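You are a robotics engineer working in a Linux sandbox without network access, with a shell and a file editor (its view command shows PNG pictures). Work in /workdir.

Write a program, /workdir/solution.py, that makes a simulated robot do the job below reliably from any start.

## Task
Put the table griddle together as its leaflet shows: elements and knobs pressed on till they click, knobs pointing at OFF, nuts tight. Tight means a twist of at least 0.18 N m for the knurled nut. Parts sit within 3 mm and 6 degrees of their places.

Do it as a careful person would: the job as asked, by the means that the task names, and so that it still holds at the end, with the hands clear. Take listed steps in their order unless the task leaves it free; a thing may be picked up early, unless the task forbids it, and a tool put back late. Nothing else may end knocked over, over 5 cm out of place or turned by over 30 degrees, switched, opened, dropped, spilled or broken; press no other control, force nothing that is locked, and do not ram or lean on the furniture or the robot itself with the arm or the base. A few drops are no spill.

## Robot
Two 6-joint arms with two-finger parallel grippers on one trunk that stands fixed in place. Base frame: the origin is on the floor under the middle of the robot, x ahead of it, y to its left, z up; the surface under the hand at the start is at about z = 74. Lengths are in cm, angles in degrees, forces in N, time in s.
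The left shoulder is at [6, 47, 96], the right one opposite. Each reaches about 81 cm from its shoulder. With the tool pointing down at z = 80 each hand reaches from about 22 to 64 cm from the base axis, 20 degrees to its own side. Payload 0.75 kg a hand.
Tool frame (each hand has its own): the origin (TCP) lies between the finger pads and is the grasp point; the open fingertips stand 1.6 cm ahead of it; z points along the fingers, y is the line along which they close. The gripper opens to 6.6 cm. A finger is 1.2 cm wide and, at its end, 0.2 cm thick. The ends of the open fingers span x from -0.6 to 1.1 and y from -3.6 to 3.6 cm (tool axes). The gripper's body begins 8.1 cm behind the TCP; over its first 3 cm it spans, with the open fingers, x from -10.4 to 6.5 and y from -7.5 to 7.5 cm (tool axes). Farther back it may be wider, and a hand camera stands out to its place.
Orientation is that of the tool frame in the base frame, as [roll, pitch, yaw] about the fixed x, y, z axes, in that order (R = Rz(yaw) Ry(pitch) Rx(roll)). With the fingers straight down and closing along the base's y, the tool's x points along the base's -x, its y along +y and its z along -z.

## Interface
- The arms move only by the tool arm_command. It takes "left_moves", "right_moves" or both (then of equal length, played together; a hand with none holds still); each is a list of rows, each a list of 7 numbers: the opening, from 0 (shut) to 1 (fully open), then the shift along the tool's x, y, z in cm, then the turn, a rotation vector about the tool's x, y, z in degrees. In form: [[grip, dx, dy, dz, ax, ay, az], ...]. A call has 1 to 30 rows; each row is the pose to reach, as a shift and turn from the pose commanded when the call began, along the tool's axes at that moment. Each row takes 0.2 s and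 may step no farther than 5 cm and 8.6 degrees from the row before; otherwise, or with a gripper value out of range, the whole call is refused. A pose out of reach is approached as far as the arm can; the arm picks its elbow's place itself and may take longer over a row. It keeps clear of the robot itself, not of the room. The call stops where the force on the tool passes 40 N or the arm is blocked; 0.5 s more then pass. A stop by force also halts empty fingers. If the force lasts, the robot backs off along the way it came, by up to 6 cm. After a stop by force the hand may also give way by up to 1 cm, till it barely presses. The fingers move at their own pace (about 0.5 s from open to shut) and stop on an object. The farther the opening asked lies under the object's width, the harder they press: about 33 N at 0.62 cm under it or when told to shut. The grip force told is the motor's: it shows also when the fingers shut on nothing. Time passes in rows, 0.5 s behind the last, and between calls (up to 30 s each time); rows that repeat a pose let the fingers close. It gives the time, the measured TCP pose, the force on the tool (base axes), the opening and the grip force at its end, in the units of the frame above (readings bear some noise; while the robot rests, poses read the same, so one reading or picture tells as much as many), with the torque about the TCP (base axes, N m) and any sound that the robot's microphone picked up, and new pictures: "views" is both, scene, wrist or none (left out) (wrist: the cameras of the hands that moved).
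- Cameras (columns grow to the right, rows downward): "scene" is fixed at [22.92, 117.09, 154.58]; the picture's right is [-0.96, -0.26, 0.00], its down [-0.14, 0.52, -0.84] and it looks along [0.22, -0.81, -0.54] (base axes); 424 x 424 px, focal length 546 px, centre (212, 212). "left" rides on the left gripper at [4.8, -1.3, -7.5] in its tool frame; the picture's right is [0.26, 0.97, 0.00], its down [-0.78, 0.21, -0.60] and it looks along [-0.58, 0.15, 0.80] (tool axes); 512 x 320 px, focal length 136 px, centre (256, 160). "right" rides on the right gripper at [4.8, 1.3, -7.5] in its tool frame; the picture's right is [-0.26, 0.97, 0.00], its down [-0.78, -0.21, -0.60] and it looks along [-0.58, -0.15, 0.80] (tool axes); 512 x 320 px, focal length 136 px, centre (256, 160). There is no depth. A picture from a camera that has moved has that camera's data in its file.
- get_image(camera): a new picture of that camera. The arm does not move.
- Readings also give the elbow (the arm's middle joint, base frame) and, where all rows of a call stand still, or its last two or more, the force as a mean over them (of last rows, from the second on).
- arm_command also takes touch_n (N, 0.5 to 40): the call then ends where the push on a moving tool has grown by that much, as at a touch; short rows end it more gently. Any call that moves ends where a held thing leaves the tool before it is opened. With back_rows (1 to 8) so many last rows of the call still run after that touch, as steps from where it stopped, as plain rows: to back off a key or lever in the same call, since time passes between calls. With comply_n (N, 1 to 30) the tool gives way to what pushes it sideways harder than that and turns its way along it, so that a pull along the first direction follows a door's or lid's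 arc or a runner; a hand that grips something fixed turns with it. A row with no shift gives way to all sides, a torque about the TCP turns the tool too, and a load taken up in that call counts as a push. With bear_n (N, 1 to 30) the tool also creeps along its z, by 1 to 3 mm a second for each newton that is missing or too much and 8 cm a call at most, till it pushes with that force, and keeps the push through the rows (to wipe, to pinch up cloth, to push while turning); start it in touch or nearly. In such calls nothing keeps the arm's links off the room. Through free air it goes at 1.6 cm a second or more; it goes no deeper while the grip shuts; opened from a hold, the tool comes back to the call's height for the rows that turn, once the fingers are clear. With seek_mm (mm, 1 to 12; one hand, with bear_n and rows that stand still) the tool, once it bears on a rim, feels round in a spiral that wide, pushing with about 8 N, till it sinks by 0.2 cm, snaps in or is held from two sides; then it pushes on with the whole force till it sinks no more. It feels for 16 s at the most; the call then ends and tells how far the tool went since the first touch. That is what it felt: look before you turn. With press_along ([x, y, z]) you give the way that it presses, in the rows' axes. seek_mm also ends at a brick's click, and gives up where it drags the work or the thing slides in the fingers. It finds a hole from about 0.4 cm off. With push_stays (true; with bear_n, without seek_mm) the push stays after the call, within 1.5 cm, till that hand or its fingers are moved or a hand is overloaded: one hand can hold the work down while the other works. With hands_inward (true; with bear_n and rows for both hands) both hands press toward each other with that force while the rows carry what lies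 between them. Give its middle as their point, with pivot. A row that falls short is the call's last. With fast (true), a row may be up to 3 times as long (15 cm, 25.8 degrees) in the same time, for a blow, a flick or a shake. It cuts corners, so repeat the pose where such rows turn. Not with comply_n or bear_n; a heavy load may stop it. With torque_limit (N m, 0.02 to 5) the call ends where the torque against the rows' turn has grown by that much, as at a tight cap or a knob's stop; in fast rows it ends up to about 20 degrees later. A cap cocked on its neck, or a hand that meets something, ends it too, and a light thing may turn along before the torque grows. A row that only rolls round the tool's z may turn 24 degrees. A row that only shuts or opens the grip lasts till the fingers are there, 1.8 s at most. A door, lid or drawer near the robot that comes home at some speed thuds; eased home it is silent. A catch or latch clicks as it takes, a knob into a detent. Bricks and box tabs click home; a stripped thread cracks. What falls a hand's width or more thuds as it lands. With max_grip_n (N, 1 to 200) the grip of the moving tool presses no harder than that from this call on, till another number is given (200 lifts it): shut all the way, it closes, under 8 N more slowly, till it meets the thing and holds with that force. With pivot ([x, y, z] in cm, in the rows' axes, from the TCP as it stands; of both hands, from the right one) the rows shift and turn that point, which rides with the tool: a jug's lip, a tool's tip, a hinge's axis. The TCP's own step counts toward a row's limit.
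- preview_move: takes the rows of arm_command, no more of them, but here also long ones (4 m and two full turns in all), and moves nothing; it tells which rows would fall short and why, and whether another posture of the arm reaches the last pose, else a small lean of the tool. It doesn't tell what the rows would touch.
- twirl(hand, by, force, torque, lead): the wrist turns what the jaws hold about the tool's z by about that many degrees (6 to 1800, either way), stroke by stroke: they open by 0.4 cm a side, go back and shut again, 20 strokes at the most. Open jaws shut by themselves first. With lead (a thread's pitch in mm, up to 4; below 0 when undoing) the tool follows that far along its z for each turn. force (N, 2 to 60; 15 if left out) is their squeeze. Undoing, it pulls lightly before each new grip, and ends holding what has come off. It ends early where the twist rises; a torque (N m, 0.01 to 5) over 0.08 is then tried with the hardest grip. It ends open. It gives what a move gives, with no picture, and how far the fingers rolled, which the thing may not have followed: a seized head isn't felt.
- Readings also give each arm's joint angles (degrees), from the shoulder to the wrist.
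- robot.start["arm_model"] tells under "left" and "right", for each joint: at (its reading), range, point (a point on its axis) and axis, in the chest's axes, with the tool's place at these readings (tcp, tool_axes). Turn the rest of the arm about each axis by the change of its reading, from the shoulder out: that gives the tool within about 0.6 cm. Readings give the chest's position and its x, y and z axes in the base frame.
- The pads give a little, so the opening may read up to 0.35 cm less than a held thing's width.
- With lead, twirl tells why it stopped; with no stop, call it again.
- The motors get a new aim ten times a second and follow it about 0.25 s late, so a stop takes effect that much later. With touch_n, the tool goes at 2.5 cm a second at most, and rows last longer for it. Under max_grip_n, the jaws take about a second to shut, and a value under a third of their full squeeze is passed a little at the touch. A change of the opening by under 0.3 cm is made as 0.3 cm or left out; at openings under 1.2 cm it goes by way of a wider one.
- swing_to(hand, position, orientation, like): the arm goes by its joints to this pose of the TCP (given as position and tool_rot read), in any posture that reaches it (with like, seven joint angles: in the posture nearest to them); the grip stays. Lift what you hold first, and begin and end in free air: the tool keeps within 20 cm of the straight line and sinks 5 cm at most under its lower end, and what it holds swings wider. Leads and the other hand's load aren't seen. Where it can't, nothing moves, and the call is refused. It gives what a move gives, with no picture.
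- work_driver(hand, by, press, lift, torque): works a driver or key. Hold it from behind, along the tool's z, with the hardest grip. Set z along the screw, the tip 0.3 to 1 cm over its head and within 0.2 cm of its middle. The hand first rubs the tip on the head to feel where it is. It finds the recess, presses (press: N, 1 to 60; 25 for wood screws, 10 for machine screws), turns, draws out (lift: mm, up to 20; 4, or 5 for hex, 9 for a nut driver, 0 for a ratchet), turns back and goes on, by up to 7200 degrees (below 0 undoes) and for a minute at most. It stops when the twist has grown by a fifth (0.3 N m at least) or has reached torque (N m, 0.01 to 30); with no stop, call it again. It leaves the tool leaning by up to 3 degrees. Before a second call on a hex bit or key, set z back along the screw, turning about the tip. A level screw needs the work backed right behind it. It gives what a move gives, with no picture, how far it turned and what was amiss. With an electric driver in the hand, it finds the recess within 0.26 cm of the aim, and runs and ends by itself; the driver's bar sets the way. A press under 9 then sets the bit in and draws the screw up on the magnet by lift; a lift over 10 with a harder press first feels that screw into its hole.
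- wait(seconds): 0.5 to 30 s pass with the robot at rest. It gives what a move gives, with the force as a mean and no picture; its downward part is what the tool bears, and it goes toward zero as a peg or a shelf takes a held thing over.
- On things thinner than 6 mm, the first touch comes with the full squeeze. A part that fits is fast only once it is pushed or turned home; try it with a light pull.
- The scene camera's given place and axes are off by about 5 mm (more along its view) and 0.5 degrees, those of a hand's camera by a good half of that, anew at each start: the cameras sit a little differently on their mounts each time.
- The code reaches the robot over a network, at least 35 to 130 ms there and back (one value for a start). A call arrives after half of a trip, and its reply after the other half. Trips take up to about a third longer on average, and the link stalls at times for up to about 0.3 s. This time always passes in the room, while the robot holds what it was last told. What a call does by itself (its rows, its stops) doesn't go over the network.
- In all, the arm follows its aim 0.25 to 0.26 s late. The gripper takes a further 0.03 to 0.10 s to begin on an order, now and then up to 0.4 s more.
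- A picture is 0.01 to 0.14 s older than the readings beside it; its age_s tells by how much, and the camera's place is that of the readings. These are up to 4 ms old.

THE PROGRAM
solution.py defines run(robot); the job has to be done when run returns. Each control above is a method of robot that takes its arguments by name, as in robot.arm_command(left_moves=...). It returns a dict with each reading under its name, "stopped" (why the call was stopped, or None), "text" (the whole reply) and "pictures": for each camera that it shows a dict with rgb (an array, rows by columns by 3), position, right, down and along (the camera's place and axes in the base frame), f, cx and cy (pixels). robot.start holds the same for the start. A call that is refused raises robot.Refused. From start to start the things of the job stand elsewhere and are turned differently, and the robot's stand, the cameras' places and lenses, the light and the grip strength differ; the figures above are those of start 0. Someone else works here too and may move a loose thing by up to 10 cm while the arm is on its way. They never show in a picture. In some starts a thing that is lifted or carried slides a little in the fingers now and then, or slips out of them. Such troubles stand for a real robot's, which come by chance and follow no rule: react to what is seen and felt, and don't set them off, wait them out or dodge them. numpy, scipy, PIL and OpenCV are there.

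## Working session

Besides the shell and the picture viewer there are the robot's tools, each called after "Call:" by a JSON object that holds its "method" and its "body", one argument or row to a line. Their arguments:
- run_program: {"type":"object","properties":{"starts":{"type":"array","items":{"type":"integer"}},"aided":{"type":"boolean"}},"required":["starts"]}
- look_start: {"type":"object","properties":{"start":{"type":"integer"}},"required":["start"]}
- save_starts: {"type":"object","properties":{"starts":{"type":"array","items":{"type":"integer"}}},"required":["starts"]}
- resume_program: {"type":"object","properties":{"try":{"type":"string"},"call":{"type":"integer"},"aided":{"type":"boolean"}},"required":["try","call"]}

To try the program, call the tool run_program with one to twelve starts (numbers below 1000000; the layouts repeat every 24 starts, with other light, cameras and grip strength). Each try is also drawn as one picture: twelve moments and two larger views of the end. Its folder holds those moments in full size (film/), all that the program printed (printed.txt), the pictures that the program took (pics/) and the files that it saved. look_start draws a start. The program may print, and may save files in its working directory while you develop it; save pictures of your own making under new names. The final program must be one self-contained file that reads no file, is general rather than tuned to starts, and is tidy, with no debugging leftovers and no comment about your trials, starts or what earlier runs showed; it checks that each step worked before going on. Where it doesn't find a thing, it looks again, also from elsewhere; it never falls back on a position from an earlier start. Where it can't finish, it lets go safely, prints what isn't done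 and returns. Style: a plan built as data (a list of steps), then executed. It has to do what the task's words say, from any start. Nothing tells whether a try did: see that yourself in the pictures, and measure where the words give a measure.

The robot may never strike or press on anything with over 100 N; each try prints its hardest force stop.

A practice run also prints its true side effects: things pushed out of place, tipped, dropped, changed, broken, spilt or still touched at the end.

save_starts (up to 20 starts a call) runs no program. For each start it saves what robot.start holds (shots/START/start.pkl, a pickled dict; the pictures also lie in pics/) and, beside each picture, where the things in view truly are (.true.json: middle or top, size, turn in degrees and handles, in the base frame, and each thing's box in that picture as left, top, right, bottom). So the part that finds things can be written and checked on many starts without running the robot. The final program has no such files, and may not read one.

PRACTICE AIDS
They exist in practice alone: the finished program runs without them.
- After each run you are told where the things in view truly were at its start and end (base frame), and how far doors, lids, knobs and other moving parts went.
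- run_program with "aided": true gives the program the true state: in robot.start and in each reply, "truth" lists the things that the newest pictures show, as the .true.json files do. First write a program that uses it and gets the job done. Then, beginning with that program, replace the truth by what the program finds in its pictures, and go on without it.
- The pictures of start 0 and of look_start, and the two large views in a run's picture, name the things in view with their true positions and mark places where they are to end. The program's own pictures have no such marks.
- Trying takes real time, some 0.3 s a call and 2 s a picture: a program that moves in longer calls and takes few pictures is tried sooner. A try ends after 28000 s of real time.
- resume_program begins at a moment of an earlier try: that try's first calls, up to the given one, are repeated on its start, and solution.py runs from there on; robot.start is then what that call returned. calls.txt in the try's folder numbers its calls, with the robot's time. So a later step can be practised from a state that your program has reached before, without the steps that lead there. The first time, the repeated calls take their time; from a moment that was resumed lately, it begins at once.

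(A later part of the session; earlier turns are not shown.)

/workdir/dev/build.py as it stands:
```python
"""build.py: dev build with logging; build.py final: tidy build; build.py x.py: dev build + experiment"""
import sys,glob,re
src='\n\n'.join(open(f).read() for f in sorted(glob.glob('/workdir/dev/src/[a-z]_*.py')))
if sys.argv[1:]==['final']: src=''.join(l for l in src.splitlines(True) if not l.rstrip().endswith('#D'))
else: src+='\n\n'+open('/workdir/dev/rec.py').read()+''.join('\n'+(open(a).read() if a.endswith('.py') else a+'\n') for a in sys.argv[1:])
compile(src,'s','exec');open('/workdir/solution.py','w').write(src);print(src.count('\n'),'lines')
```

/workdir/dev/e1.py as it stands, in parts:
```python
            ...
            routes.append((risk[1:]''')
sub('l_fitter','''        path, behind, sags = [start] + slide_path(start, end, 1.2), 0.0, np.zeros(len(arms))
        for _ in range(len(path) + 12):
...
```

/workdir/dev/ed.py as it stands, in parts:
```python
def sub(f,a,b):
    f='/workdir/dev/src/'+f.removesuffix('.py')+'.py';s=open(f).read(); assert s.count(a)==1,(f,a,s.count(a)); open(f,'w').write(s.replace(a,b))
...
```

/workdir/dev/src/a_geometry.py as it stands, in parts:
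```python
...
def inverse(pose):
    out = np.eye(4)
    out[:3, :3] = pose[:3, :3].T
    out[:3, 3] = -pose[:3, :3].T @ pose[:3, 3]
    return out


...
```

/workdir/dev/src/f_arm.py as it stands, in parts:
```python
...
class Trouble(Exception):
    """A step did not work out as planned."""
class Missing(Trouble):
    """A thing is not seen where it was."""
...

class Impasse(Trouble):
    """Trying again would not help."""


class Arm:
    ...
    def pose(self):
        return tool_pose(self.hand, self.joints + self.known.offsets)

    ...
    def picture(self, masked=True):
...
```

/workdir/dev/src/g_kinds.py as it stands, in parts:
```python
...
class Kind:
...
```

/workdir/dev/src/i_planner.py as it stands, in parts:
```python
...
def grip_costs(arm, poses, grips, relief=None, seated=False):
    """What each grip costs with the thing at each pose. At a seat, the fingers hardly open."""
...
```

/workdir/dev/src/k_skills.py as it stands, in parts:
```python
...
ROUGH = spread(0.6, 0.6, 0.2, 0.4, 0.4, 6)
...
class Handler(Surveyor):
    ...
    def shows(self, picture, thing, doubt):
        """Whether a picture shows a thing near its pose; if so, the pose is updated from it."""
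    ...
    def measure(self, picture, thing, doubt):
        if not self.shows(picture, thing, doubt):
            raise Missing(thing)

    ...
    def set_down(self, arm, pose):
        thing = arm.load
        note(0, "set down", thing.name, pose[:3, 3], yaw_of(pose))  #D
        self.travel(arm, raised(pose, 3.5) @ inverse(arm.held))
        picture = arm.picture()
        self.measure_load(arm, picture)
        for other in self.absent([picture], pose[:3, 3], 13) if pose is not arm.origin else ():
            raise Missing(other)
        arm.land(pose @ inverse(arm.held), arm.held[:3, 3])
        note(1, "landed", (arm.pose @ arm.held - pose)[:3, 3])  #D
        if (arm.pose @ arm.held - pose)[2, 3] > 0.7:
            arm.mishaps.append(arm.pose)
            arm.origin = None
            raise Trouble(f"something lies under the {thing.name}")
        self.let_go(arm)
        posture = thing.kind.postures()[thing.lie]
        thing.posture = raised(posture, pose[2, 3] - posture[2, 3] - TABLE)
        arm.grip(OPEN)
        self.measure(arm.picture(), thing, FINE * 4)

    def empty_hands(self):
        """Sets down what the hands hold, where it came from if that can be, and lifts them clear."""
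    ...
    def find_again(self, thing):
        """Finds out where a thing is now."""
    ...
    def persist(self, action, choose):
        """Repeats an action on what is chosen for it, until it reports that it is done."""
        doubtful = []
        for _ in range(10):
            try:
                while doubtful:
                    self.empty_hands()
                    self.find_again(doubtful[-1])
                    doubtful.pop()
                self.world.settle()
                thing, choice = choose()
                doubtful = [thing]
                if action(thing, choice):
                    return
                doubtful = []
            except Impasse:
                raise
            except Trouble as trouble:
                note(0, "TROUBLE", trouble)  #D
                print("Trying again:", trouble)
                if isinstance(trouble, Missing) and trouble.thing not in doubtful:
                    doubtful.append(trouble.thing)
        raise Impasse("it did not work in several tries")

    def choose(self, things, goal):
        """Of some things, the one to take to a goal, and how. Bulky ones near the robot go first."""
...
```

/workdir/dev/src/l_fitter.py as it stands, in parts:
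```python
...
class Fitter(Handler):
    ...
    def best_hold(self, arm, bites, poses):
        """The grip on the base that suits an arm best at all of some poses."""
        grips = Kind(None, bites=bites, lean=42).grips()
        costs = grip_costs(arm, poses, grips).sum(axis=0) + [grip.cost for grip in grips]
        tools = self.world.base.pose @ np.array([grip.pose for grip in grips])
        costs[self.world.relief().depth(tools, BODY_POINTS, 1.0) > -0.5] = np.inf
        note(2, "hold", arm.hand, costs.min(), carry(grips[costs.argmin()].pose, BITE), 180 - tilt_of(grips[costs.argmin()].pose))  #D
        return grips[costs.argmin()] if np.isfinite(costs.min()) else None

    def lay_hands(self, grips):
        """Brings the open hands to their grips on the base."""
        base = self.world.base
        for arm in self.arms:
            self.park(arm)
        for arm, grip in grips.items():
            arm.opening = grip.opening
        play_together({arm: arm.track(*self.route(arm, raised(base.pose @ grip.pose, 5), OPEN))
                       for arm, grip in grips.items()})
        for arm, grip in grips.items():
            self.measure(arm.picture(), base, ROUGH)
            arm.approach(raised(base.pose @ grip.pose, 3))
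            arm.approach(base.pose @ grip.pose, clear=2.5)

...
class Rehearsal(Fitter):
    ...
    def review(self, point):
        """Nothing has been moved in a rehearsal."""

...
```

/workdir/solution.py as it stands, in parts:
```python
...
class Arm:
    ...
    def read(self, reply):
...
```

```bash
cd /workdir/dev; cat ed.py; cp -r src src_bak3; cat > e.py <<'EOF'
from ed import *
sub('f_arm', '''class Impasse(Trouble):''', '''class Occupied(Trouble):
    """Something lies at a spot that seemed to be free."""

    def __init__(self, point):
        super().__init__("something lies at the spot that was chosen")
        self.point = point


class Impasse(Trouble):''')
sub('k_skills', '''            arm.origin = None
            raise Trouble(f"something lies under the {thing.name}")''', '''            if pose is arm.origin:
                arm.origin = None
            raise Occupied(pose[:3, 3])''')
sub('k_skills', '''        doubtful = []
        for _ in range(10):
            try:
                while doubtful:
                    self.empty_hands()
                    self.find_again(doubtful[-1])
                    doubtful.pop()
''', '''        doubtful, occupied = [], []
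        for _ in range(12):
            try:
                while doubtful:
                    self.empty_hands()
                    self.find_again(doubtful[-1])
                    doubtful.pop()
                while occupied:
                    self.review(occupied.pop())
''')
sub('k_skills', '''                    doubtful.append(trouble.thing)
''', '''                    doubtful.append(trouble.thing)
                if isinstance(trouble, Occupied):
                    occupied = [trouble.point]
''')
sub('l_fitter', '''        for arm, grip in grips.items():
            self.measure(arm.picture(), base, ROUGH)
''', '''        pictures = {arm: arm.picture() for arm in grips}
        if not any(self.shows(picture, base, ROUGH) for picture in pictures.values()):
            raise Missing(base)
        for arm, grip in grips.items():
            self.shows(pictures[arm], base, ROUGH)
''')
sub('l_fitter', '''        """The grip on the base that suits an arm best at all of some poses."""
        grips = Kind(None, bites=bites, lean=42).grips()
        costs = grip_costs(arm, poses, grips).sum(axis=0) + [grip.cost for grip in grips]
''', '''        """The grip on the base that suits an arm best at all of some poses, with the base in view if possible."""
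        grips = Kind(None, bites=bites, lean=42).grips()
        costs = grip_costs(arm, poses, grips).sum(axis=0) + [
            grip.cost + 3 * (inverse(grip.pose)[0, 3] > 8) for grip in grips]
''')
EOF
python e.py; cat src/i_planner.py src/j_survey.py
```

```text
def sub(f,a,b):
    f='/workdir/dev/src/'+f.removesuffix('.py')+'.py';s=open(f).read(); assert s.count(a)==1,(f,a,s.count(a)); open(f,'w').write(s.replace(a,b))
def cut(f,a,z,b):
    """replace from the start of a up to (not including) z; z None: to the end"""
    f='/workdir/dev/src/'+f.removesuffix('.py')+'.py';s=open(f).read(); assert s.count(a)==1,(f,a,s.count(a)); i=s.index(a);j=s.index(z,i+1) if z else len(s);open(f,'w').write(s[:i]+b+s[j:])
# --------------------------------------------------------------------------------------
# Choosing arms, grips and places. Costs are infinite where something can't be done.
# --------------------------------------------------------------------------------------

SKEWS = (0, -14, 14, -28, 28, -42, 42, -55, 55)
HOP_COST, SLIDE_COST = 5.0, 5.0


@dataclass
class Choice:
    """A way to take a thing: straight to its goal, or first to a spot on the way."""
    cost: float = np.inf
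    arm: Arm = None
    grip: Grip = None
    spot: np.ndarray = None


def reach_costs(arm, tools):
    farther = tools.copy()
    farther[..., :3, 3] += 0.4 * unit((tools[..., :3, 3] - SHOULDERS[arm.hand]) * LEVEL)
    joints = arm.joints_at(farther)
    margin = np.minimum(joint_margin(joints), arm.margin(raised(tools, 5)))
    margin[tools[..., 2, 2] > -0.55] = 0
    near = (margin > 0) & (tools[..., 0, 3] - 12 * tools[..., 0, 2] < 32)
    margin[near] = np.minimum(margin[near], 12 * (trunk_gap(arm.hand, joints[near]) - 0.9))
    cost = 4 * np.exp(-np.abs(margin) / 5) + (joints[..., 5] / 220) ** 2
    for pose in arm.mishaps:
        cost += 3 * (np.abs((tools - pose) * (5, 5, 5, 0.5)).max(axis=(-1, -2)) < 1)
    return np.where(margin > 0, cost, np.inf)


def crowding(relief, tools, opening, give):
    """How much the fingers are hemmed in. Give is how deep they may seem to reach into something."""
    inside, near, close = (relief.depth(tools, finger_points(opening), margin) for margin in (-0.25, 0.25, 1.0))
    blocked = (inside > give) | (relief.depth(tools, BODY_POINTS, 1.0) > -0.5)
    return np.where(blocked, np.inf, 4 * np.clip(near, 0, 2) + np.clip(close, 0, 2))


def grip_costs(arm, poses, grips, relief=None, seated=False):
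    """What each grip costs with the thing at each pose. At a seat, the fingers hardly open."""
    tools = np.asarray(poses)[:, None] @ np.array([grip.pose for grip in grips])
    costs = reach_costs(arm, tools)
    openings = np.array([grip.width + 0.2 if seated else grip.opening for grip in grips])
    for opening in set(openings) if relief else ():
        chosen = np.isfinite(costs) & (openings == opening)
        costs[chosen] += crowding(relief, tools[chosen], opening, 0.3 * seated) * (0.15 if seated else 1.0)
    return costs


class Goal:
    """Where a thing is to go, and what each arm's grips cost there."""

    def __init__(self, arms, kind, pose, relief, yaws=None):
        self.relief, self.options = relief, {}
        grips = [grip for grip in kind.grips() if kind.fixing != "screw" or grip.pose[2, 2] < -0.999]
        self.poses = np.array([raised(pose, kind.drop(grips[0].pose)) @ turn(z=yaw) for yaw in yaws or kind.yaws()])
        upright = len(grips)
        grips += [grip for posture in range(len(kind.toppled)) for grip in kind.grips(posture=posture + 1)]
        for arm in arms:
            costs = grip_costs(arm, self.poses, grips, relief, True).min(axis=0)
            costs += [grip.cost for grip in grips]
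            best = [k for rank, k in enumerate(np.argsort(costs))
                    if np.isfinite(costs[k]) and (rank < 40 or k >= upright)]
            if best:
                self.options[arm] = [grips[k] for k in best], costs[best]

    def from_poses(self, poses, relief):
        """The best choice for taking the thing here from each of some poses."""
        choices = [Choice()] * len(poses)
        for arm, (grips, there) in self.options.items():
            for k, costs in enumerate(grip_costs(arm, poses, grips, relief) + there):
                if costs.min() < choices[k].cost:
                    choices[k] = Choice(costs.min(), arm, grips[costs.argmin()])
        return choices


def free_spots(world, thing, relief, posture):
    """Poses at which a thing can be set down: on the table, or on the flat plate once it is in."""
    rng = np.random.default_rng(0)
    outline = carry(posture, thing.kind.shape.samples[::2, :3]) * LEVEL
    spots = np.array([flat_pose(x, y, TABLE, rng.uniform(0, 360))
                      for x in np.arange(23, 72, 1.2) for y in np.arange(-56, 56, 1.2)])
    spots = spots[world.in_work_area(carry(spots, outline), 1.8).all(axis=1)
                  & (relief.depth(spots, outline, 2.25) < 0.05)]
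    flat, ribbed = (world.named(name)[0] for name in ("flat plate", "ribbed plate"))
    if flat.seat is not None:
        upper = np.array([flat.pose @ flat_pose(x, y, DECK - LEDGE, rng.uniform(0, 360))
                          for x in np.arange(-5, 5.1, 0.25) for y in np.arange(-3, 4.1, 0.7)])
        spots = np.concatenate([spots, upper[~ribbed.covers(carry(upper, outline), 0).any(axis=1)
                                             & (relief.depth(upper, outline, 1.0) < 0.5)]])
    return spots @ posture


def choose_hop(arms, world, thing, goal, ghosts=()):
    """The best way to set a thing down where it is easier to take on. Ghosts keep places free."""
    present = world.relief(thing)
    future = Relief([other for other in world.things if other is not thing] + list(ghosts))
    grips, best = thing.kind.grips(SKEWS, thing.lie), Choice()
    places = np.concatenate([free_spots(world, thing, future, thing.kind.postures()[k]) for k in {0, thing.lie}])
    for arm in arms:
        here = grip_costs(arm, [thing.pose], grips, present)[0] + [grip.cost for grip in grips]
        usable = [k for k in np.argsort(here) if here[k] < here.min() + 8]
        usable = usable[:10] + usable[10::len(usable) // 40 + 1]
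        spots = places
        for relief in (None, future) if usable and len(spots) else ():
            onward = np.array([choice.cost for choice in goal.from_poses(spots, relief)])
            apart = np.linalg.norm(spots[:, :2, 3] - goal.poses[0, :2, 3], axis=1)
            way = np.linalg.norm(spots[:, :2, 3] - thing.pose[:2, 3], axis=1)
            onward = np.minimum(onward, 30 + 0.3 * apart) + 0.015 * (way + apart)
            costs = grip_costs(arm, spots, [grips[k].square() for k in usable], relief)
            costs += here[usable] + onward[:, None]
            spot, grip = np.unravel_index(costs.argmin(), costs.shape)
            if relief and costs.min() + HOP_COST < best.cost:
                best = Choice(costs.min() + HOP_COST, arm, grips[usable[grip]], spots[spot])
            spots = spots[np.argsort(costs.min(axis=1))[:60]]
    return best


def slide_path(start, end, step=2.5):
    """Poses of the base on its way over the table; its ends move by a step at most."""
    swing, way = wrap(yaw_of(end) - yaw_of(start)), (end - start)[:2, 3]
    count = int((norm(way) + abs(swing) * RAD * 14) / step) + 1
    return [flat_pose(*(start[:2, 3] + part * way), start[2, 3], yaw_of(start) + part * swing)
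            for part in np.linspace(0, 1, count + 1)[1:]]


def in_the_way(world, end):
    """The things that the base would hit, or leave no room to grip, on its way to a pose."""
    backs = np.array([inverse(pose) for pose in slide_path(world.base.pose, end, 4)])
    body = np.array([(14.1, 9.85, 0), (17.55, 4.75, MIDDLE)])
    found = []
    for thing in world.things[1:]:
        if thing.seat is not None or norm((thing.pose - end)[:2, 3]) > 42:
            continue
        checks = [(carry(backs @ thing.pose, thing.kind.shape.samples[::4, :3]), 1.2)]
        for x, y, _, yaw, width, _ in thing.kind.bites[:1] if thing.home is None else ():
            fingers = np.outer((-0.5, 0.5), (0, width if thing.kind.period else 0, 0))
            checks.append((carry(backs[-1] @ thing.pose @ flat_pose(x, y, 0, yaw), fingers), 2.9))
        if any(((np.abs(points[..., :1]) < body[:, 0] + margin)
                & (np.abs(points[..., 1:2] - body[:, 2]) < body[:, 1] + margin)).any() for points, margin in checks):
            found.append(thing)
    return found


@cache
def stands(facing):
    """A grid of poses for the base, near the robot."""
    return np.array([flat_pose(x, y, TABLE, 90 * facing + yaw) for x in np.arange(33, 52, 1.2)
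                     for y in np.arange(-12, 9, 1.5) for yaw in range(-30, 31, 5)])


@dataclass(eq=False)
class Seat:
    """Where a part belongs, in the base's frame."""
    name: str
    pose: np.ndarray

    @cache
    def grips(self):
        """The easy grips for which there is room at the seat."""
        kind, base = KINDS[self.name], Thing("base", shift(50, 0, TABLE))
        grips = [grip for grip in kind.grips() if grip.cost < (0.01 if kind.fixing == "screw" else 3.5)]
        tools = np.array([raised(base.pose @ self.pose @ grip.pose, kind.drop(grip.pose)) for grip in grips])
        room = np.isfinite(crowding(Relief([base]), tools, grips[0].width + 0.2, 0.3))
        return list(itertools.compress(grips, room))[::1 if kind.period else 3]

    def reach(self, arm, poses):
        """What it costs an arm to get here, with the base at each of some poses."""
        return (grip_costs(arm, poses @ self.pose, self.grips()) + [grip.cost for grip in self.grips()]).min(axis=1)

    @cache
    def reach_at_stands(self, arm, facing):
        return self.reach(arm, stands(facing))

    def costs(self, arms, world, facing):
        """What it costs to bring a part here with the base where it is, and at each of the stands."""
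        by_arm = []
        for arm in arms:
            away = min(norm((thing.pose[:3, 3] - SHOULDERS[arm.hand])[:2]) for thing in world.loose(self.name))
            by_arm.append(np.r_[self.reach(arm, world.base.pose[None]), self.reach_at_stands(arm, facing)]
                          + (away > 68) * KINDS[self.name].bulk * HOP_COST)
        return np.minimum(np.min(by_arm, axis=0), 200)


def work_poses(arms, world, stages):
    """Where the base could stand for the first stage, and where for the last: the best first, no two alike."""
    facing, corners = np.sign(world.base.pose[1, 0]), [(x, y, 0) for x in (-14.1, 14.1) for y in (-9.85, 9.85)]
    poses = np.r_[[world.base.pose], stands(facing)]
    usable = np.r_[True, world.in_work_area(carry(poses[1:], corners), 0.5).all(axis=1)]
    poses = poses[usable]
    costs, *earlier = (sum(seat.costs(arms, world, facing)[usable] for seat in seats) for seats in stages[::-1])
    last = costs.argmin()
    for slides, more in enumerate(earlier, 1):
        costs = more + np.minimum(costs, costs.min() + SLIDE_COST * slides)
    costs[1:] += SLIDE_COST
    waiting, given = [(costs[0], 0, [])], []
    for k in 1 + np.argsort(costs[1:]):
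        while waiting and waiting[0][0] <= costs[k]:
            cost, best, bulky = heapq.heappop(waiting)
            ends = carry(poses[best], corners)
            if not any(bulky == other and np.abs(ends - there).max() < 4 for there, other in given):
                given.append((ends, bulky))
                note(1, "work pose", poses[best][:2, 3], yaw_of(poses[best]), cost, costs[best], costs.min(), costs[0])  #D
                yield poses[best], poses[last if stages[1:] else best]
        things = in_the_way(world, poses[k])
        heapq.heappush(waiting, (costs[k] + sum(0.6 * thing.kind.bulk ** 2 for thing in things), k,
                                 [thing for thing in things if thing.kind.bulk > 2]))
# --------------------------------------------------------------------------------------
# Moving about and looking: calibrating the arms and finding the things.
# --------------------------------------------------------------------------------------

PEEP = 1.3  # the opening at which the fingers hide least
AHEAD = np.array([50.0, 0.0, TABLE])
TABLE_VIEWS = ((32, 36), (44, 36), (56, 36), (68, 36), (77, 32), (64, 20), (50, 20), (37, 20), (32, 4))
# Shift of the target from the base's middle, distance, roll, lean outward and sideways.
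BASE_VIEWS = ((-3, 3, 21, 40, 0, 0), (-3, 0, 19, 110, 20, 15), (-3, 5, 21, 40, 35, -15),
              (-4, 0, 19, -20, 10, 18), (-3, 4, 22, -70, 25, -12))


class Surveyor:
    def __init__(self, robot):
        self.robot, self.world = robot, World()
        self.arms = [Arm(robot, hand) for hand in HANDS]

    def other(self, arm):
        return self.arms[arm is self.arms[0]]

    def lift_needed(self, arm, poses, opening, gap):
        """How far poses must be raised for the hand and its load to clear everything by a gap."""
        points = [BODY_POINTS, finger_points(opening)]
        if arm.load:
            points.append(carry(arm.held, arm.load.kind.shape.samples[::3, :3]))
        depth = self.world.relief(arm.load).depth(poses, np.vstack(points), 1.0 if gap < 1 else 2.0)
        return np.maximum(depth + gap, 0)

    def route(self, arm, pose, opening):
        """Poses that lead to a pose: up, across over everything in the way, and down."""
        start = arm.pose
        line = np.array([tool_pose(arm.hand, joints + arm.known.offsets)
                         for joints in arm.line(arm.joints, arm.joints_at(pose), 6)])
        lifts = self.lift_needed(arm, line, max(opening, arm.width), 1.8)
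        if not lifts.any():
            return [pose]
        level = (line[:, 2, 3] + lifts)[lifts > 0].max()
        return [raised(end, max(level - end[2, 3], 0)) for end in (start, pose)] + [pose]

    def carrying_route(self, arm, pose):
        """Poses that keep a load low, and as far as can be off the table's edge and other things."""
        line = tool_pose(arm.hand, np.array([arm.joints] + arm.line(arm.joints, arm.joints_at(pose), 7))
                         + arm.known.offsets)
        aside = unit(np.cross((pose - arm.pose)[:3, 3], UP))
        bow = np.minimum(1.5 * np.sin(np.linspace(0, np.pi, len(line))), 1)[:, None] * aside
        outline, routes = carry(arm.held, arm.load.kind.shape.samples[::3, :3]), []
        leaflet = Relief(self.world.named("leaflet"))
        for width in (0, -3, 3, -6, 6, -10, 10, -15, 15):
            poses = line.copy()
            poses[:, :3, 3] += width * bow
            steps = np.linalg.norm(np.diff(carry(poses, outline)[..., :2], axis=0), axis=-1).max(axis=1)
            way = np.r_[0, np.cumsum(steps)]
            least = poses[:, 2, 3] - 20 + self.lift_needed(arm, raised(poses, -20), arm.width, 1.8)
            least[[0, -1]] = np.maximum(least, poses[:, 2, 3])[[0, -1]]
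            poses[:, 2, 3] = (least - 1.2 * np.maximum(np.abs(way - way[:, None]) - 1, 0)).max(axis=1)
            middles = carry(poses, outline).mean(axis=1)
            risk = 1 + (middles[:, 2] - TABLE) / 3 * (1 + 2 * sum(
                ~self.world.in_work_area(middles, margin) for margin in (0, 2, 4, 6, 8, 10, 12)))
            risk += 100 * sum(leaflet.depth(poses, np.vstack([outline, BODY_POINTS]), gap) > 0.5 for gap in (3, 6))
            routes.append((risk[1:] @ steps + 1e3 * np.maximum(1 - arm.margin(poses), 0).sum()
                           + 1e4 * np.maximum(1 - trunk_gap(arm.hand, arm.joints_at(poses)), 0).sum(), poses))
        return [*min(routes, key=lambda route: route[0])[1], pose]

    def park(self, arm):
        pose = shift(30, 48 * arm.side, 98) @ DOWN
        if norm((arm.pose - pose)[:3, 3]) > 4:
            arm.move(*self.route(arm, pose, arm.opening))

    def travel(self, arm, pose, opening=None):
        """Takes a hand to a pose in free air, once the other hand is out of its way."""
        self.park(self.other(arm))
        opening = arm.opening if opening is None else opening
        if arm.load:
            arm.glide(self.carrying_route(arm, pose), 10)
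        else:
            arm.move(*self.route(arm, pose, opening), opening=opening)
        arm.fix_aim()

    def view(self, arm, target, distance, roll=None, lean=0, aside=0):
        """A picture of a point, past the fingers; None if the arm can't get there."""
        bearing = np.arctan2(*(np.array(target) - SHOULDERS[arm.hand])[1::-1]) / RAD
        roll = -bearing - 15 * arm.side if roll is None else roll
        for angle in range(lean, 70, 3):
            pose = (flat_pose(*target, bearing) @ turn(x=aside) @ turn(y=-angle) @ turn(z=roll)
                    @ DOWN @ shift(-3.0, 0, 7.5 - distance))
            if arm.margin(pose) > 3:
                self.travel(arm, raised(pose, self.lift_needed(arm, pose, PEEP, 2.0)), PEEP)
                return arm.picture()
        return None

    def close_looks(self, point):
        """Two pictures of a point from nearby."""
        arm = min(self.arms, key=lambda arm: norm(point - SHOULDERS[arm.hand]))
        pictures = [self.view(arm, point, 15, roll, lean) for roll, lean in ((0, 0), (60, 20))]
        return [picture for picture in pictures if picture]

    def overview(self, point):
        """A picture of the table around a point from each hand."""
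        pictures = [self.view(arm, point + (0, 9 * arm.side, 0), 27) for arm in self.arms]
        return [picture for picture in pictures if picture]

    def find_cameras(self):
        """Finds from the open fingers where each camera truly sits on its hand."""
        for arm in self.arms:
            arm.fix_aim()
            pictures = [arm.picture(masked=False)]
            self.park(arm)
            pictures.append(arm.picture(masked=False))
            arm.move(flat_pose(44, 28 * arm.side, 94, -15 * arm.side) @ DOWN)
            pictures.append(arm.picture(masked=False))
            fits = [finger_fit(picture, arm.known.mount, arm.width, 1.2) for picture in pictures]
            note(1, "mount", [(round(f.quality, 2), inverse(f.pose)[:3, 3]) for f in fits])  #D
            arm.known.mount = inverse(max(fits, key=lambda fit: fit.quality).pose)

    def find_base(self, point):
        """Finds the base roughly, in the scene picture or else in the hands' pictures around a point."""
        shape, found = KINDS["base"].shape, []
        for arm, x, y in [(None, 0, 0)] + [(arm, x, y * arm.side) for x, y in ((0, 8), (6, -4), (-10, 16))
                                           for arm in self.arms]:
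            if arm:
                picture = self.view(arm, point + (x, y, DECK), 28)
            else:
                picture = Picture(self.robot.get_image(camera="scene")["pictures"]["scene"])
            guesses = TopView([picture], 0.6, (20, -50), (95, 50)).guesses(shape, 360)
            for (pose, _), yaw in itertools.product(itertools.islice(guesses, 2), (0, 180)):
                guess = inverse(picture.pose) @ pose @ turn(z=yaw)
                fit = locate(picture, shape, guess, spread(1, 1, 0.6, *[2 if arm else 0.5] * 2, 3),
                             [(part.kind.shape, guess @ part.seat) for part in self.world.fitted])
                found.append((fit.quality, picture.pose @ fit.pose))
            quality, pose = max(found, key=lambda entry: entry[0])
            note(1, "base", quality, pose[:3, 3], yaw_of(pose))  #D
            if quality > 0.57:
                return flat_pose(*pose[:2, 3], TABLE, yaw_of(pose))
        raise Impasse("the base was not found")

    def calibrate(self, pictures, landmarks, scale):
        """Corrects the joint readings so that all pictures agree on where the landmarks stand."""
        known, sightings = {arm.hand: arm.known for arm in self.arms}, []
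        for picture in pictures:
            for number, thing in enumerate(landmarks):
                expected = inverse(picture.pose) @ thing.pose
                if (norm(expected[:3, 3]) < 42
                        and Outline(picture, thing.kind.shape, expected).share > (0.8 if number else 0.3)):
                    wrist = inverse(known[picture.hand].mount @ expected) @ shift(z=-10)
                    doubt = moved_spread(wrist, spread(0.9, 0.9, 0.6, 2.5, 2.5, 3)) * scale ** 2
                    fit = self.world.fit(picture, thing, doubt)
                    if fit.quality > 0.55:
                        sightings.append((picture.hand, picture.joints, number, fit))
            picture.forget()
        poses = [flat_pose(*thing.pose[:2, 3], TABLE, yaw_of(thing.pose)) for thing in landmarks]
        misfits = calibrate(known, sightings, poses)
        for thing, pose in zip(landmarks, poses):
            self.world.put(thing, pose)
        for picture in pictures:
            picture.pose = known[picture.hand].camera(picture.joints)
        hands = [sighting[0] for sighting, misfit in zip(sightings, misfits) if misfit < 4]
        note(1, "calibrate", len(misfits), [hands.count(h) for h in HANDS], np.median(misfits), *[k.offsets for k in known.values()], poses[0][:2, 3], yaw_of(poses[0]))  #D
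        return min(hands.count(hand) for hand in HANDS) >= 3

    def sweep(self, arm, roll=None):
        """Pictures of the table on one arm's side."""
        middle = self.world.base.pose[1, 3]
        pictures = [self.view(arm, (x, middle + y * arm.side, TABLE), 27, roll) for x, y in TABLE_VIEWS]
        return [picture for picture in pictures if picture]

    def find_surroundings(self, pictures):
        world, view = self.world, TopView(pictures, 0.8, (10, -66), (100, 75))
        world.corner = max(itertools.islice(view.guesses(table_shape(), 24), 8),
                           key=lambda guess: guess[1] * table_share(pictures, guess[0], world.base))[0]
        stands = (pose for pose, _ in view.guesses(KINDS["leaflet"].shape, 24)
                  if pose[0, 3] > world.base.pose[0, 3] + 11 and abs(pose[1, 3] - world.base.pose[1, 3]) < 15)
        world.things += [Thing("leaflet", pose) for pose in itertools.islice(stands, 1)]
        note(1, "corner", world.corner[:2, 3], yaw_of(world.corner), "leaflet", (world.things[-1].pose - world.corner)[:2, 3], yaw_of(world.things[-1].pose))  #D

    def find(self, view, name, count, postures=(np.eye(4),)):
        """Adds up to so many things of a kind. Doubtful ones are looked at from nearby."""
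        found = []
        candidates = [entry for posture in postures for entry in self.world.candidates(view, name, count, posture)]
        for quality, thing in sorted(candidates, key=lambda entry: -entry[0]):
            if len(found) < count and not any(other.covers(thing.pose[:3, 3], 0) for other in found):
                if 0.28 < quality < thing.kind.sure:
                    quality = self.world.judge(self.close_looks(thing.pose[:3, 3]), thing)
                    note(1, "close look", name, quality, thing.pose[:2, 3])  #D
                if quality > thing.kind.sure:
                    found.append(thing)
                    self.world.things.append(thing)
        return found

    def survey(self):
        """Calibrates the arms and finds all the parts."""
        world, pictures = self.world, []
        self.find_cameras()
        world.things = [Thing("base", self.find_base(AHEAD))]
        for arm in self.arms[::-1]:
            pictures += self.sweep(arm)
            for x, y, distance, roll, lean, aside in BASE_VIEWS:
                target = world.base.pose[:3, 3] + (x, y * arm.side, DECK)
                pictures.append(self.view(arm, target, distance, roll * arm.side, lean, aside * arm.side))
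        pictures = [picture for picture in pictures if picture]
        if not [self.calibrate(pictures, [world.base], scale) for scale in (1.0, 0.25)][-1]:
            raise Trouble("the hands' cameras do not agree on where the base is")
        self.find_surroundings(pictures)
        for roll in (70, -70, None):
            view = TopView(pictures)
            for name, count in INVENTORY.items():
                if len(world.named(name)) < count:
                    self.find(view, name, count - len(world.named(name)))
            missing = [name for name, count in INVENTORY.items() if len(world.named(name)) < count]
            if not missing or roll is None:
                break
            pictures += [picture for arm in self.arms for picture in self.sweep(arm, roll)]
        if missing:
            raise Trouble("not found: " + ", ".join(missing))
        note(1, "ribbing", [ribbing(pictures, plate) for plate in world.named("flat plate")])  #D
        max(world.named("flat plate"), key=lambda plate: ribbing(pictures, plate)).name = "ribbed plate"
        self.calibrate(pictures, [thing for thing in world.things if thing.name in (
            "base", "flat plate", "ribbed plate", "heating element", "side handle")], 0.2)
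        for thing in world.things[1:]:
            if thing.name != "leaflet":
                world.judge(pictures, thing)
        rack = world.named("rack")[0].pose
        world.things += [Thing(name, rack @ shift(x, y, RACK_FLOOR), posture=shift(z=RACK_FLOOR))
                         for name, x, y in RACK_SLOTS]
        keep("survey", things=[(t.name, t.pose) for t in world.things], corner=world.corner)  #D
```

```bash
cd /workdir/dev; cat > e.py <<'EOF'
from ed import *
sub('l_fitter', "grip.cost + 3 * (inverse", "grip.cost + 1.5 * (inverse")
EOF
python e.py; python build.py; python -c "import ast;ast.parse(open('/workdir/solution.py').read())"; df -h /workdir | tail -1; du -sh /workdir/runs
```

```text
2754 lines
/dev/vda        252G  6.7G   75G   9% /
5.2G	/workdir/runs
```

Call:
{"method": "run_program", "body": {
  "starts": [66,67,68,69,70,71,72,73]
}}

```text
start 66: the program ran to its end; ended at 2153 s after 1120 calls; force stops 0; side effects: none; picture: runs/035_start66/film.png
truly, at the start (base frame, cm): griddle base middle [55.4, 1.0, 77.5], turned -91.0 degrees; long splash guard middle [45.4, -34.3, 77.7], turned 0.0 degrees; grease cup middle [39.4, 7.8, 75.4], turned -100.0 degrees; ceramic rest middle [68.1, -34.0, 74.6], turned -165.0 degrees; ribbed plate middle [39.4, 27.2, 75.3], turned -82.0 degrees; lock pin middle [28.8, 21.0, 75.5], turned -101.0 degrees; side handle middle [36.9, 38.4, 74.7], turned -83.0 degrees; short splash guard middle [37.7, -37.5, 77.7], turned 0.0 degrees; ceramic rest middle [67.0, -20.0, 74.6], turned -3.0 degrees; flat plate middle [54.8, 27.0, 75.3], turned -89.0 degrees; lock pin middle [37.6, -12.5, 75.5], turned 67.0 degrees; side handle middle [59.9, 38.4, 74.7], turned -89.0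 degrees; short splash guard middle [53.1, -37.6, 77.7], turned 0.0 degrees; heating element middle [38.4, -23.0, 74.7], turned -83.0 degrees; knurled nut middle [69.6, 40.4, 74.6], turned -9.0 degrees; heating element middle [52.4, -24.2, 74.7], turned -77.0 degrees
truly, at the end (base frame, cm): griddle base middle [55.8, -1.7, 77.5], turned -79.0 degrees; long splash guard middle [64.9, 0.0, 81.5], turned 101.0 degrees; grease cup middle [50.7, -12.8, 79.8], turned -79.0 degrees; ribbed plate middle [56.5, 4.9, 80.5], turned -79.0 degrees; lock pin middle [64.3, -6.6, 79.7], turned 132.0 degrees; side handle middle [54.8, 14.5, 79.1], turned -79.0 degrees; short splash guard middle [55.2, 11.8, 81.5], turned -169.0 degrees; flat plate middle [58.9, -7.7, 80.5], turned -79.0 degrees; lock pin middle [62.0, 5.8, 79.7], turned -42.0 degrees; short splash guard middle [60.2, -14.6, 81.5], turned 11.0 degrees; knurled nut middle [54.8, 14.4, 80.4], turned 44.0 degrees; control knob middle [47.7, 0.5, 81.2], turned -79.0 degrees; control knob middle [46.6, 6.2, 81.2], turned -79.0 degrees; control knob middle [48.8, -5.2, 81.2], turned -79.0 degrees; bun top middle [36.6, -48.6, 75.6], turned 90.0 degrees; bun base middle [36.6, -57.0, 75.2], turned 90.0 degrees

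start 67: the program ran to its end; ended at 1449 s after 791 calls; force stops 0; side effects: tg pin block was pushed out of place; picture: runs/035_start67/film.png
truly, at the start (base frame, cm): griddle base middle [57.1, 5.5, 77.5], turned -92.0 degrees; long splash guard middle [50.4, -30.3, 77.7], turned 2.0 degrees; grease cup middle [33.2, -9.9, 75.4], turned -91.0 degrees; ceramic rest middle [66.6, -18.1, 74.6], turned -20.0 degrees; ribbed plate middle [39.7, 31.8, 75.3], turned -92.0 degrees; lock pin middle [30.3, 30.2, 75.5], turned 56.0 degrees; side handle middle [36.7, 44.1, 74.7], turned -113.0 degrees; short splash guard middle [42.8, -33.7, 77.7], turned 2.0 degrees; ceramic rest middle [58.6, -22.8, 74.6], turned 129.0 degrees; flat plate middle [55.6, 33.1, 75.3], turned -96.0 degrees; lock pin middle [41.0, -4.5, 75.5], turned -17.0 degrees; side handle middle [50.6, 44.3, 74.7], turned -92.0 degrees; short splash guard middle [58.2, -33.3, 77.7], turned 2.0 degrees; heating element middle [37.3, -20.1, 74.7], turned -92.0 degrees; knurled nut middle [61.2, 45.4, 74.6], turned 83.0 degrees; heating element middle [49.4, -20.2, 74.7], turned -91.0 degrees
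truly, at the end (base frame, cm): griddle base middle [39.0, -4.8, 77.5], turned -90.0 degrees; long splash guard middle [50.4, -30.3, 77.7], turned 2.0 degrees; grease cup middle [66.3, 27.3, 75.4], turned -24.0 degrees; ribbed plate middle [41.1, 1.5, 80.5], turned -90.0 degrees; lock pin middle [46.6, 1.5, 79.7], turned -57.0 degrees; side handle middle [52.3, 10.7, 75.7], turned -175.0 degrees; short splash guard middle [42.8, -33.7, 77.7], turned 2.0 degrees; flat plate middle [41.1, -11.2, 80.5], turned -89.0 degrees; lock pin middle [46.7, -11.2, 79.7], turned 58.0 degrees; side handle middle [41.1, 11.2, 79.1], turned 90.0 degrees; short splash guard middle [58.2, -33.3, 77.7], turned 2.0 degrees; knurled nut middle [61.2, 45.4, 74.6], turned 83.0 degrees; knurled nut middle [72.4, 39.3, 74.6], turned 81.0 degrees; control knob middle [66.6, 34.8, 75.2], turned -83.0 degrees; control knob middle [32.6, 21.8, 75.2], turned -48.0 degrees; control knob middle [66.5, 44.3, 75.2], turned -83.0 degrees
Trying again: the flat plate is not seen where it should be
Trying again: the arm stopped (stopped in row 23 (left hand): the held thing left the tool; the commanded pose is now the measured one)
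Trying again: the side handle did not go in
Trying again: the side handle did not go in
Trying again: the side handle did not go in
Stopped, because no grip takes the side handle to its place. Not done: fit a side handle; fit a knurled nut; fit a knurled nut; fit a short guard; fit a short guard; fit a long guard; fit a grease cup; fit a knob; fit a knob; fit a knob; push the base back; put the pin block back

start 68: the program ran to its end; ended at 1662 s after 892 calls; force stops 0; side effects: none; picture: runs/035_start68/film.png
truly, at the start (base frame, cm): griddle base middle [56.1, -6.2, 77.5], turned -99.0 degrees; long splash guard middle [53.3, -41.9, 77.7], turned -4.0 degrees; grease cup middle [34.8, -20.2, 75.4], turned -52.0 degrees; ceramic rest middle [59.6, -30.9, 74.6], turned -82.0 degrees; ribbed plate middle [38.8, 22.0, 75.3], turned -91.0 degrees; lock pin middle [30.8, -7.8, 75.5], turned 122.0 degrees; side handle middle [41.1, 33.8, 74.7], turned 58.0 degrees; short splash guard middle [45.4, -44.5, 77.7], turned -4.0 degrees; ceramic rest middle [66.7, -36.0, 74.6], turned -167.0 degrees; flat plate middle [55.2, 22.6, 75.3], turned -89.0 degrees; lock pin middle [32.3, 9.8, 75.5], turned -4.0 degrees; side handle middle [75.6, 29.2, 74.7], turned -97.0 degrees; short splash guard middle [60.8, -45.7, 77.7], turned -4.0 degrees; heating element middle [38.5, -31.4, 74.7], turned -89.0 degrees; knurled nut middle [55.9, 35.7, 74.6], turned 120.0 degrees; heating element middle [51.9, -31.2, 74.7], turned -90.0 degrees
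truly, at the end (base frame, cm): griddle base middle [55.5, -6.4, 77.5], turned -93.0 degrees; long splash guard middle [64.7, -6.9, 81.5], turned 87.0 degrees; grease cup middle [47.9, -15.9, 79.8], turned 87.0 degrees; ribbed plate middle [57.8, -0.1, 80.5], turned -93.0 degrees; side handle middle [58.3, 9.5, 79.1], turned 88.0 degrees; short splash guard middle [58.1, 7.0, 81.5], turned 177.0 degrees; flat plate middle [57.2, -12.8, 80.5], turned -93.0 degrees; side handle middle [56.8, -22.5, 79.1], turned 87.0 degrees; short splash guard middle [56.9, -19.8, 81.5], turned -3.0 degrees; knurled nut middle [58.3, 9.5, 80.4], turned 48.0 degrees; control knob middle [47.9, -8.1, 81.2], turned -93.0 degrees; control knob middle [48.4, 3.5, 81.2], turned -92.0 degrees; control knob middle [48.1, -2.3, 81.2], turned -93.0 degrees; bun top middle [36.5, -53.6, 75.6], turned 90.0 degrees; bun base middle [36.5, -62.0, 75.2], turned 90.0 degrees; bun top middle [44.8, -53.6, 75.6], turned 140.0 degrees
Trying again: the heating element is not seen where it should be

start 69: the program ran to its end; ended at 530 s after 302 calls; force stops 0; side effects: tg pin block was pushed out of place; picture: runs/035_start69/film.png
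truly, at the start (base frame, cm): griddle base middle [54.3, 0.8, 77.5], turned -87.0 degrees; long splash guard middle [48.2, -37.4, 77.7], turned -3.0 degrees; grease cup middle [34.9, -16.5, 75.4], turned 110.0 degrees; ceramic rest middle [60.3, -27.3, 74.6], turned -102.0 degrees; ribbed plate middle [38.8, 27.0, 75.3], turned -91.0 degrees; lock pin middle [39.4, -0.8, 75.5], turned 91.0 degrees; side handle middle [34.7, 39.5, 74.7], turned -138.0 degrees; short splash guard middle [40.4, -40.3, 77.7], turned -3.0 degrees; ceramic rest middle [71.1, -39.1, 74.6], turned 150.0 degrees; flat plate middle [54.8, 27.0, 75.3], turned -89.0 degrees; lock pin middle [39.8, 7.6, 75.5], turned 178.0 degrees; side handle middle [48.6, 38.8, 74.7], turned -82.0 degrees; short splash guard middle [55.7, -41.0, 77.7], turned -3.0 degrees; heating element middle [38.4, -28.0, 74.7], turned 173.0 degrees; knurled nut middle [63.6, 41.0, 74.6], turned -72.0 degrees; heating element middle [50.6, -27.4, 74.7], turned -91.0 degrees
truly, at the end (base frame, cm): griddle base middle [42.4, -4.4, 77.5], turned -75.0 degrees; long splash guard middle [48.2, -37.4, 77.7], turned -3.0 degrees; grease cup middle [65.7, -31.9, 75.4], turned 102.0 degrees; ceramic rest middle [39.3, 1.4, 76.8], turned -75.0 degrees; ribbed plate middle [38.8, 27.0, 75.3], turned -91.0 degrees; lock pin middle [57.5, -22.4, 75.5], turned -20.0 degrees; side handle middle [34.7, 39.5, 74.7], turned -138.0 degrees; short splash guard middle [40.4, -40.3, 77.7], turned -3.0 degrees; ceramic rest middle [42.4, -10.8, 77.0], turned -76.0 degrees; flat plate middle [54.8, 27.0, 75.3], turned -89.0 degrees; lock pin middle [39.3, 17.4, 75.5], turned 147.0 degrees; side handle middle [48.6, 38.8, 74.7], turned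 -82.0 degrees; short splash guard middle [55.7, -41.0, 77.7], turned -3.0 degrees; heating element middle [38.4, -28.0, 74.7], turned 173.0 degrees; knurled nut middle [63.6, 41.0, 74.6], turned -72.0 degrees; heating element middle [50.6, -27.4, 74.7], turned -91.0 degrees
Trying again: the ceramic rest does not sit right
Stopped, because no grip takes the ceramic rest to its place. Not done: fit a ceramic rest; fit a heating element; draw the base within reach; fit a heating element; draw the base within reach; fit a ribbed plate; fit a flat plate; fit a lock pin; fit a lock pin; fit a side handle; fit a side handle; fit a knurled nut; fit a knurled nut; fit a short guard; fit a short guard; fit a long guard; fit a grease cup; fit a knob; fit a knob; fit a knob; push the base back; put the pin block back

start 70: the program ran to its end; ended at 1888 s after 998 calls; force stops 0; side effects: none; picture: runs/035_start70/film.png
truly, at the start (base frame, cm): griddle base middle [52.1, 0.6, 77.5], turned -96.0 degrees; long splash guard middle [42.0, -37.8, 77.7], turned -1.0 degrees; grease cup middle [33.9, -14.3, 75.4], turned 158.0 degrees; ceramic rest middle [71.4, -22.0, 74.6], turned 102.0 degrees; ribbed plate middle [33.4, 28.2, 75.3], turned -88.0 degrees; lock pin middle [35.8, 4.4, 75.5], turned -140.0 degrees; side handle middle [31.4, 39.7, 74.7], turned -97.0 degrees; short splash guard middle [34.3, -40.9, 77.7], turned -1.0 degrees; ceramic rest middle [60.6, -26.7, 74.6], turned -86.0 degrees; flat plate middle [50.0, 28.0, 75.3], turned -96.0 degrees; lock pin middle [26.3, -18.1, 75.5], turned -13.0 degrees; side handle middle [46.1, 38.5, 74.7], turned -90.0 degrees; short splash guard middle [49.7, -41.1, 77.7], turned -1.0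 degrees; heating element middle [32.3, -29.1, 74.7], turned -97.0 degrees; knurled nut middle [55.0, 39.7, 74.6], turned 159.0 degrees; heating element middle [51.0, -28.1, 74.7], turned -103.0 degrees
truly, at the end (base frame, cm): griddle base middle [52.2, -1.9, 77.5], turned -84.0 degrees; long splash guard middle [61.4, -0.9, 81.5], turned 96.0 degrees; grease cup middle [46.2, -12.5, 79.8], turned 96.0 degrees; ribbed plate middle [53.4, 4.6, 80.5], turned -84.0 degrees; lock pin middle [58.9, 5.1, 79.7], turned 169.0 degrees; side handle middle [52.4, 14.2, 79.1], turned -84.0 degrees; short splash guard middle [52.8, 11.5, 81.5], turned -174.0 degrees; flat plate middle [54.8, -8.0, 80.5], turned -84.0 degrees; lock pin middle [60.3, -7.4, 79.7], turned 33.0 degrees; short splash guard middle [55.6, -14.8, 81.5], turned 6.0 degrees; knurled nut middle [52.4, 14.2, 80.4], turned 78.0 degrees; control knob middle [43.6, 6.7, 81.2], turned -83.0 degrees; control knob middle [44.3, 0.9, 81.2], turned -83.0 degrees; control knob middle [44.9, -4.8, 81.2], turned -84.0 degrees; bun top middle [31.5, -48.6, 75.6], turned 90.0 degrees; bun top middle [39.8, -48.6, 75.6], turned 140.0 degrees
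Trying again: the knob is not seen where it should be

start 71: the program ran to its end; ended at 1752 s after 935 calls; force stops 0; side effects: none; picture: runs/035_start71/film.png
truly, at the start (base frame, cm): griddle base middle [53.4, -1.3, 77.5], turned -90.0 degrees; long splash guard middle [45.5, -36.5, 77.7], turned 6.0 degrees; grease cup middle [38.5, -4.3, 75.4], turned -20.0 degrees; ceramic rest middle [70.2, -28.6, 74.6], turned 103.0 degrees; ribbed plate middle [32.4, 27.4, 75.3], turned -91.0 degrees; lock pin middle [40.4, -9.8, 75.5], turned 163.0 degrees; side handle middle [32.3, 40.0, 74.7], turned -95.0 degrees; short splash guard middle [38.2, -40.5, 77.7], turned 6.0 degrees; ceramic rest middle [52.9, -24.6, 74.6], turned -152.0 degrees; flat plate middle [48.7, 26.0, 75.3], turned -106.0 degrees; lock pin middle [35.8, 2.2, 75.5], turned 156.0 degrees; side handle middle [64.0, 37.7, 74.7], turned -69.0 degrees; short splash guard middle [53.5, -38.9, 77.7], turned 6.0 degrees; heating element middle [30.2, -25.9, 74.7], turned 4.0 degrees; knurled nut middle [54.1, 39.0, 74.6], turned -121.0 degrees; heating element middle [42.7, -25.9, 74.7], turned -95.0 degrees
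truly, at the end (base frame, cm): griddle base middle [52.6, -1.3, 77.5], turned -88.0 degrees; long splash guard middle [61.9, -1.0, 81.5], turned 92.0 degrees; grease cup middle [45.9, -11.5, 79.8], turned -88.0 degrees; ribbed plate middle [54.3, 5.1, 80.5], turned -88.0 degrees; lock pin middle [60.3, -7.2, 79.7], turned -107.0 degrees; side handle middle [54.0, 14.8, 79.1], turned -87.0 degrees; short splash guard middle [54.0, 12.1, 81.5], turned -178.0 degrees; flat plate middle [54.8, -7.5, 80.5], turned -88.0 degrees; lock pin middle [59.8, 5.3, 79.7], turned 125.0 degrees; side handle middle [55.3, -17.2, 79.1], turned 92.0 degrees; short splash guard middle [55.1, -14.7, 81.5], turned 2.0 degrees; control knob middle [45.2, -3.7, 81.2], turned -88.0 degrees; bun top middle [31.5, -48.6, 75.6], turned 90.0 degrees; bun base middle [31.5, -57.0, 75.2], turned 90.0 degrees; bun top middle [39.8, -48.6, 75.6], turned 140.0 degrees; bun base middle [39.8, -57.0, 75.2], turned 160.0 degrees

start 72: the program ran to its end; ended at 1951 s after 1014 calls; force stops 1, the hardest at 40 N; side effects: none; picture: runs/035_start72/film.png
truly, at the start (base frame, cm): griddle base middle [54.6, 4.5, 77.5], turned -93.0 degrees; long splash guard middle [44.6, -33.0, 77.7], turned 0.0 degrees; grease cup middle [34.1, -10.5, 75.4], turned -49.0 degrees; ceramic rest middle [60.4, -23.4, 74.6], turned -99.0 degrees; ribbed plate middle [40.1, 30.3, 75.3], turned -90.0 degrees; lock pin middle [30.9, -19.2, 75.5], turned -19.0 degrees; side handle middle [36.7, 42.8, 74.7], turned 61.0 degrees; short splash guard middle [36.9, -36.2, 77.7], turned 0.0 degrees; ceramic rest middle [67.8, -20.8, 74.6], turned 11.0 degrees; flat plate middle [54.3,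 34.0, 75.3], turned -88.0 degrees; lock pin middle [39.9, 2.9, 75.5], turned -12.0 degrees; side handle middle [78.0, 41.8, 74.7], turned 113.0 degrees; short splash guard middle [52.3, -36.2, 77.7], turned 0.0 degrees; heating element middle [39.1, -22.0, 74.7], turned -89.0 degrees; knurled nut middle [64.1, 40.1, 74.6], turned -107.0 degrees; heating element middle [51.3, -24.0, 74.7], turned -97.0 degrees
truly, at the end (base frame, cm): griddle base middle [55.5, -2.4, 77.5], turned -82.0 degrees; long splash guard middle [64.7, -1.2, 81.5], turned 98.0 degrees; grease cup middle [49.9, -13.2, 79.8], turned -82.0 degrees; ribbed plate middle [56.6, 4.1, 80.5], turned -82.0 degrees; lock pin middle [62.1, 4.8, 79.7], turned 35.0 degrees; side handle middle [55.3, 13.7, 79.1], turned 98.0 degrees; short splash guard middle [55.6, 11.1, 81.5], turned -172.0 degrees; flat plate middle [58.4, -8.4, 80.5], turned -82.0 degrees; lock pin middle [63.8, -7.7, 79.7], turned -92.0 degrees; short splash guard middle [59.4, -15.5, 81.5], turned 8.0 degrees; knurled nut middle [55.3, 13.7, 80.4], turned 49.0 degrees; control knob middle [47.5, 0.2, 81.2], turned -82.0 degrees; control knob middle [48.4, -5.5, 81.2], turned -81.0 degrees; bun top middle [36.6, -43.6, 75.6], turned 90.0 degrees; bun base middle [36.6, -52.0, 75.2], turned 90.0 degrees; bun top middle [44.9, -43.6, 75.6], turned 140.0 degrees
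Trying again: the arm stopped (stopped in row 1 (right hand): the force on the tool passed its limit at 40 N (the readings are from after the stop); the commanded pose is now the measured one)

start 73: the program ran to its end; ended at 1821 s after 965 calls; force stops 0; side effects: none; picture: runs/035_start73/film.png
truly, at the start (base frame, cm): griddle base middle [54.1, 1.5, 77.5], turned 92.0 degrees; long splash guard middle [46.4, -37.5, 77.7], turned 0.0 degrees; grease cup middle [39.4, -8.8, 75.4], turned 108.0 degrees; ceramic rest middle [69.2, -37.9, 74.6], turned -3.0 degrees; ribbed plate middle [33.0, 26.5, 75.3], turned -94.0 degrees; lock pin middle [30.8, -18.2, 75.5], turned 145.0 degrees; side handle middle [34.2, 37.8, 74.7], turned 84.0 degrees; short splash guard middle [38.7, -40.6, 77.7], turned 0.0 degrees; ceramic rest middle [63.3, -28.2, 74.6], turned -63.0 degrees; flat plate middle [47.9, 27.7, 75.3], turned -90.0 degrees; lock pin middle [28.3, 16.5, 75.5], turned 101.0 degrees; side handle middle [47.2, 40.6, 74.7], turned -84.0 degrees; short splash guard middle [54.1, -40.7, 77.7], turned 0.0 degrees; heating element middle [31.6, -27.1, 74.7], turned -84.0 degrees; knurled nut middle [55.6, 37.9, 74.6], turned -85.0 degrees; heating element middle [50.4, -27.8, 74.7], turned -55.0 degrees
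truly, at the end (base frame, cm): griddle base middle [53.5, 1.2, 77.5], turned 102.0 degrees; long splash guard middle [44.8, -0.7, 81.5], turned 102.0 degrees; grease cup middle [58.4, 12.3, 79.8], turned 102.0 degrees; ribbed plate middle [52.7, -5.4, 80.5], turned 101.0 degrees; side handle middle [48.3, 16.4, 79.1], turned -78.0 degrees; short splash guard middle [48.8, 13.7, 81.5], turned 12.0 degrees; flat plate middle [50.2, 6.9, 80.5], turned 101.0 degrees; side handle middle [54.8, -15.0, 79.1], turned 101.0 degrees; short splash guard middle [54.1, -12.2, 81.5], turned 12.0 degrees; knurled nut middle [54.7, -14.9, 80.4], turned -91.0 degrees; control knob middle [62.8, -6.6, 81.2], turned 101.0 degrees; control knob middle [61.7, -0.9, 81.2], turned 101.0 degrees; control knob middle [60.5, 4.7, 81.2], turned 102.0 degrees; bun top middle [31.5, -48.6, 75.6], turned 90.0 degrees; bun top middle [39.8, -48.6, 75.6], turned 140.0 degrees; bun base middle [31.5, -57.0, 75.2], turned 90.0 degrees
Trying again: the knob is not seen where it should be
```

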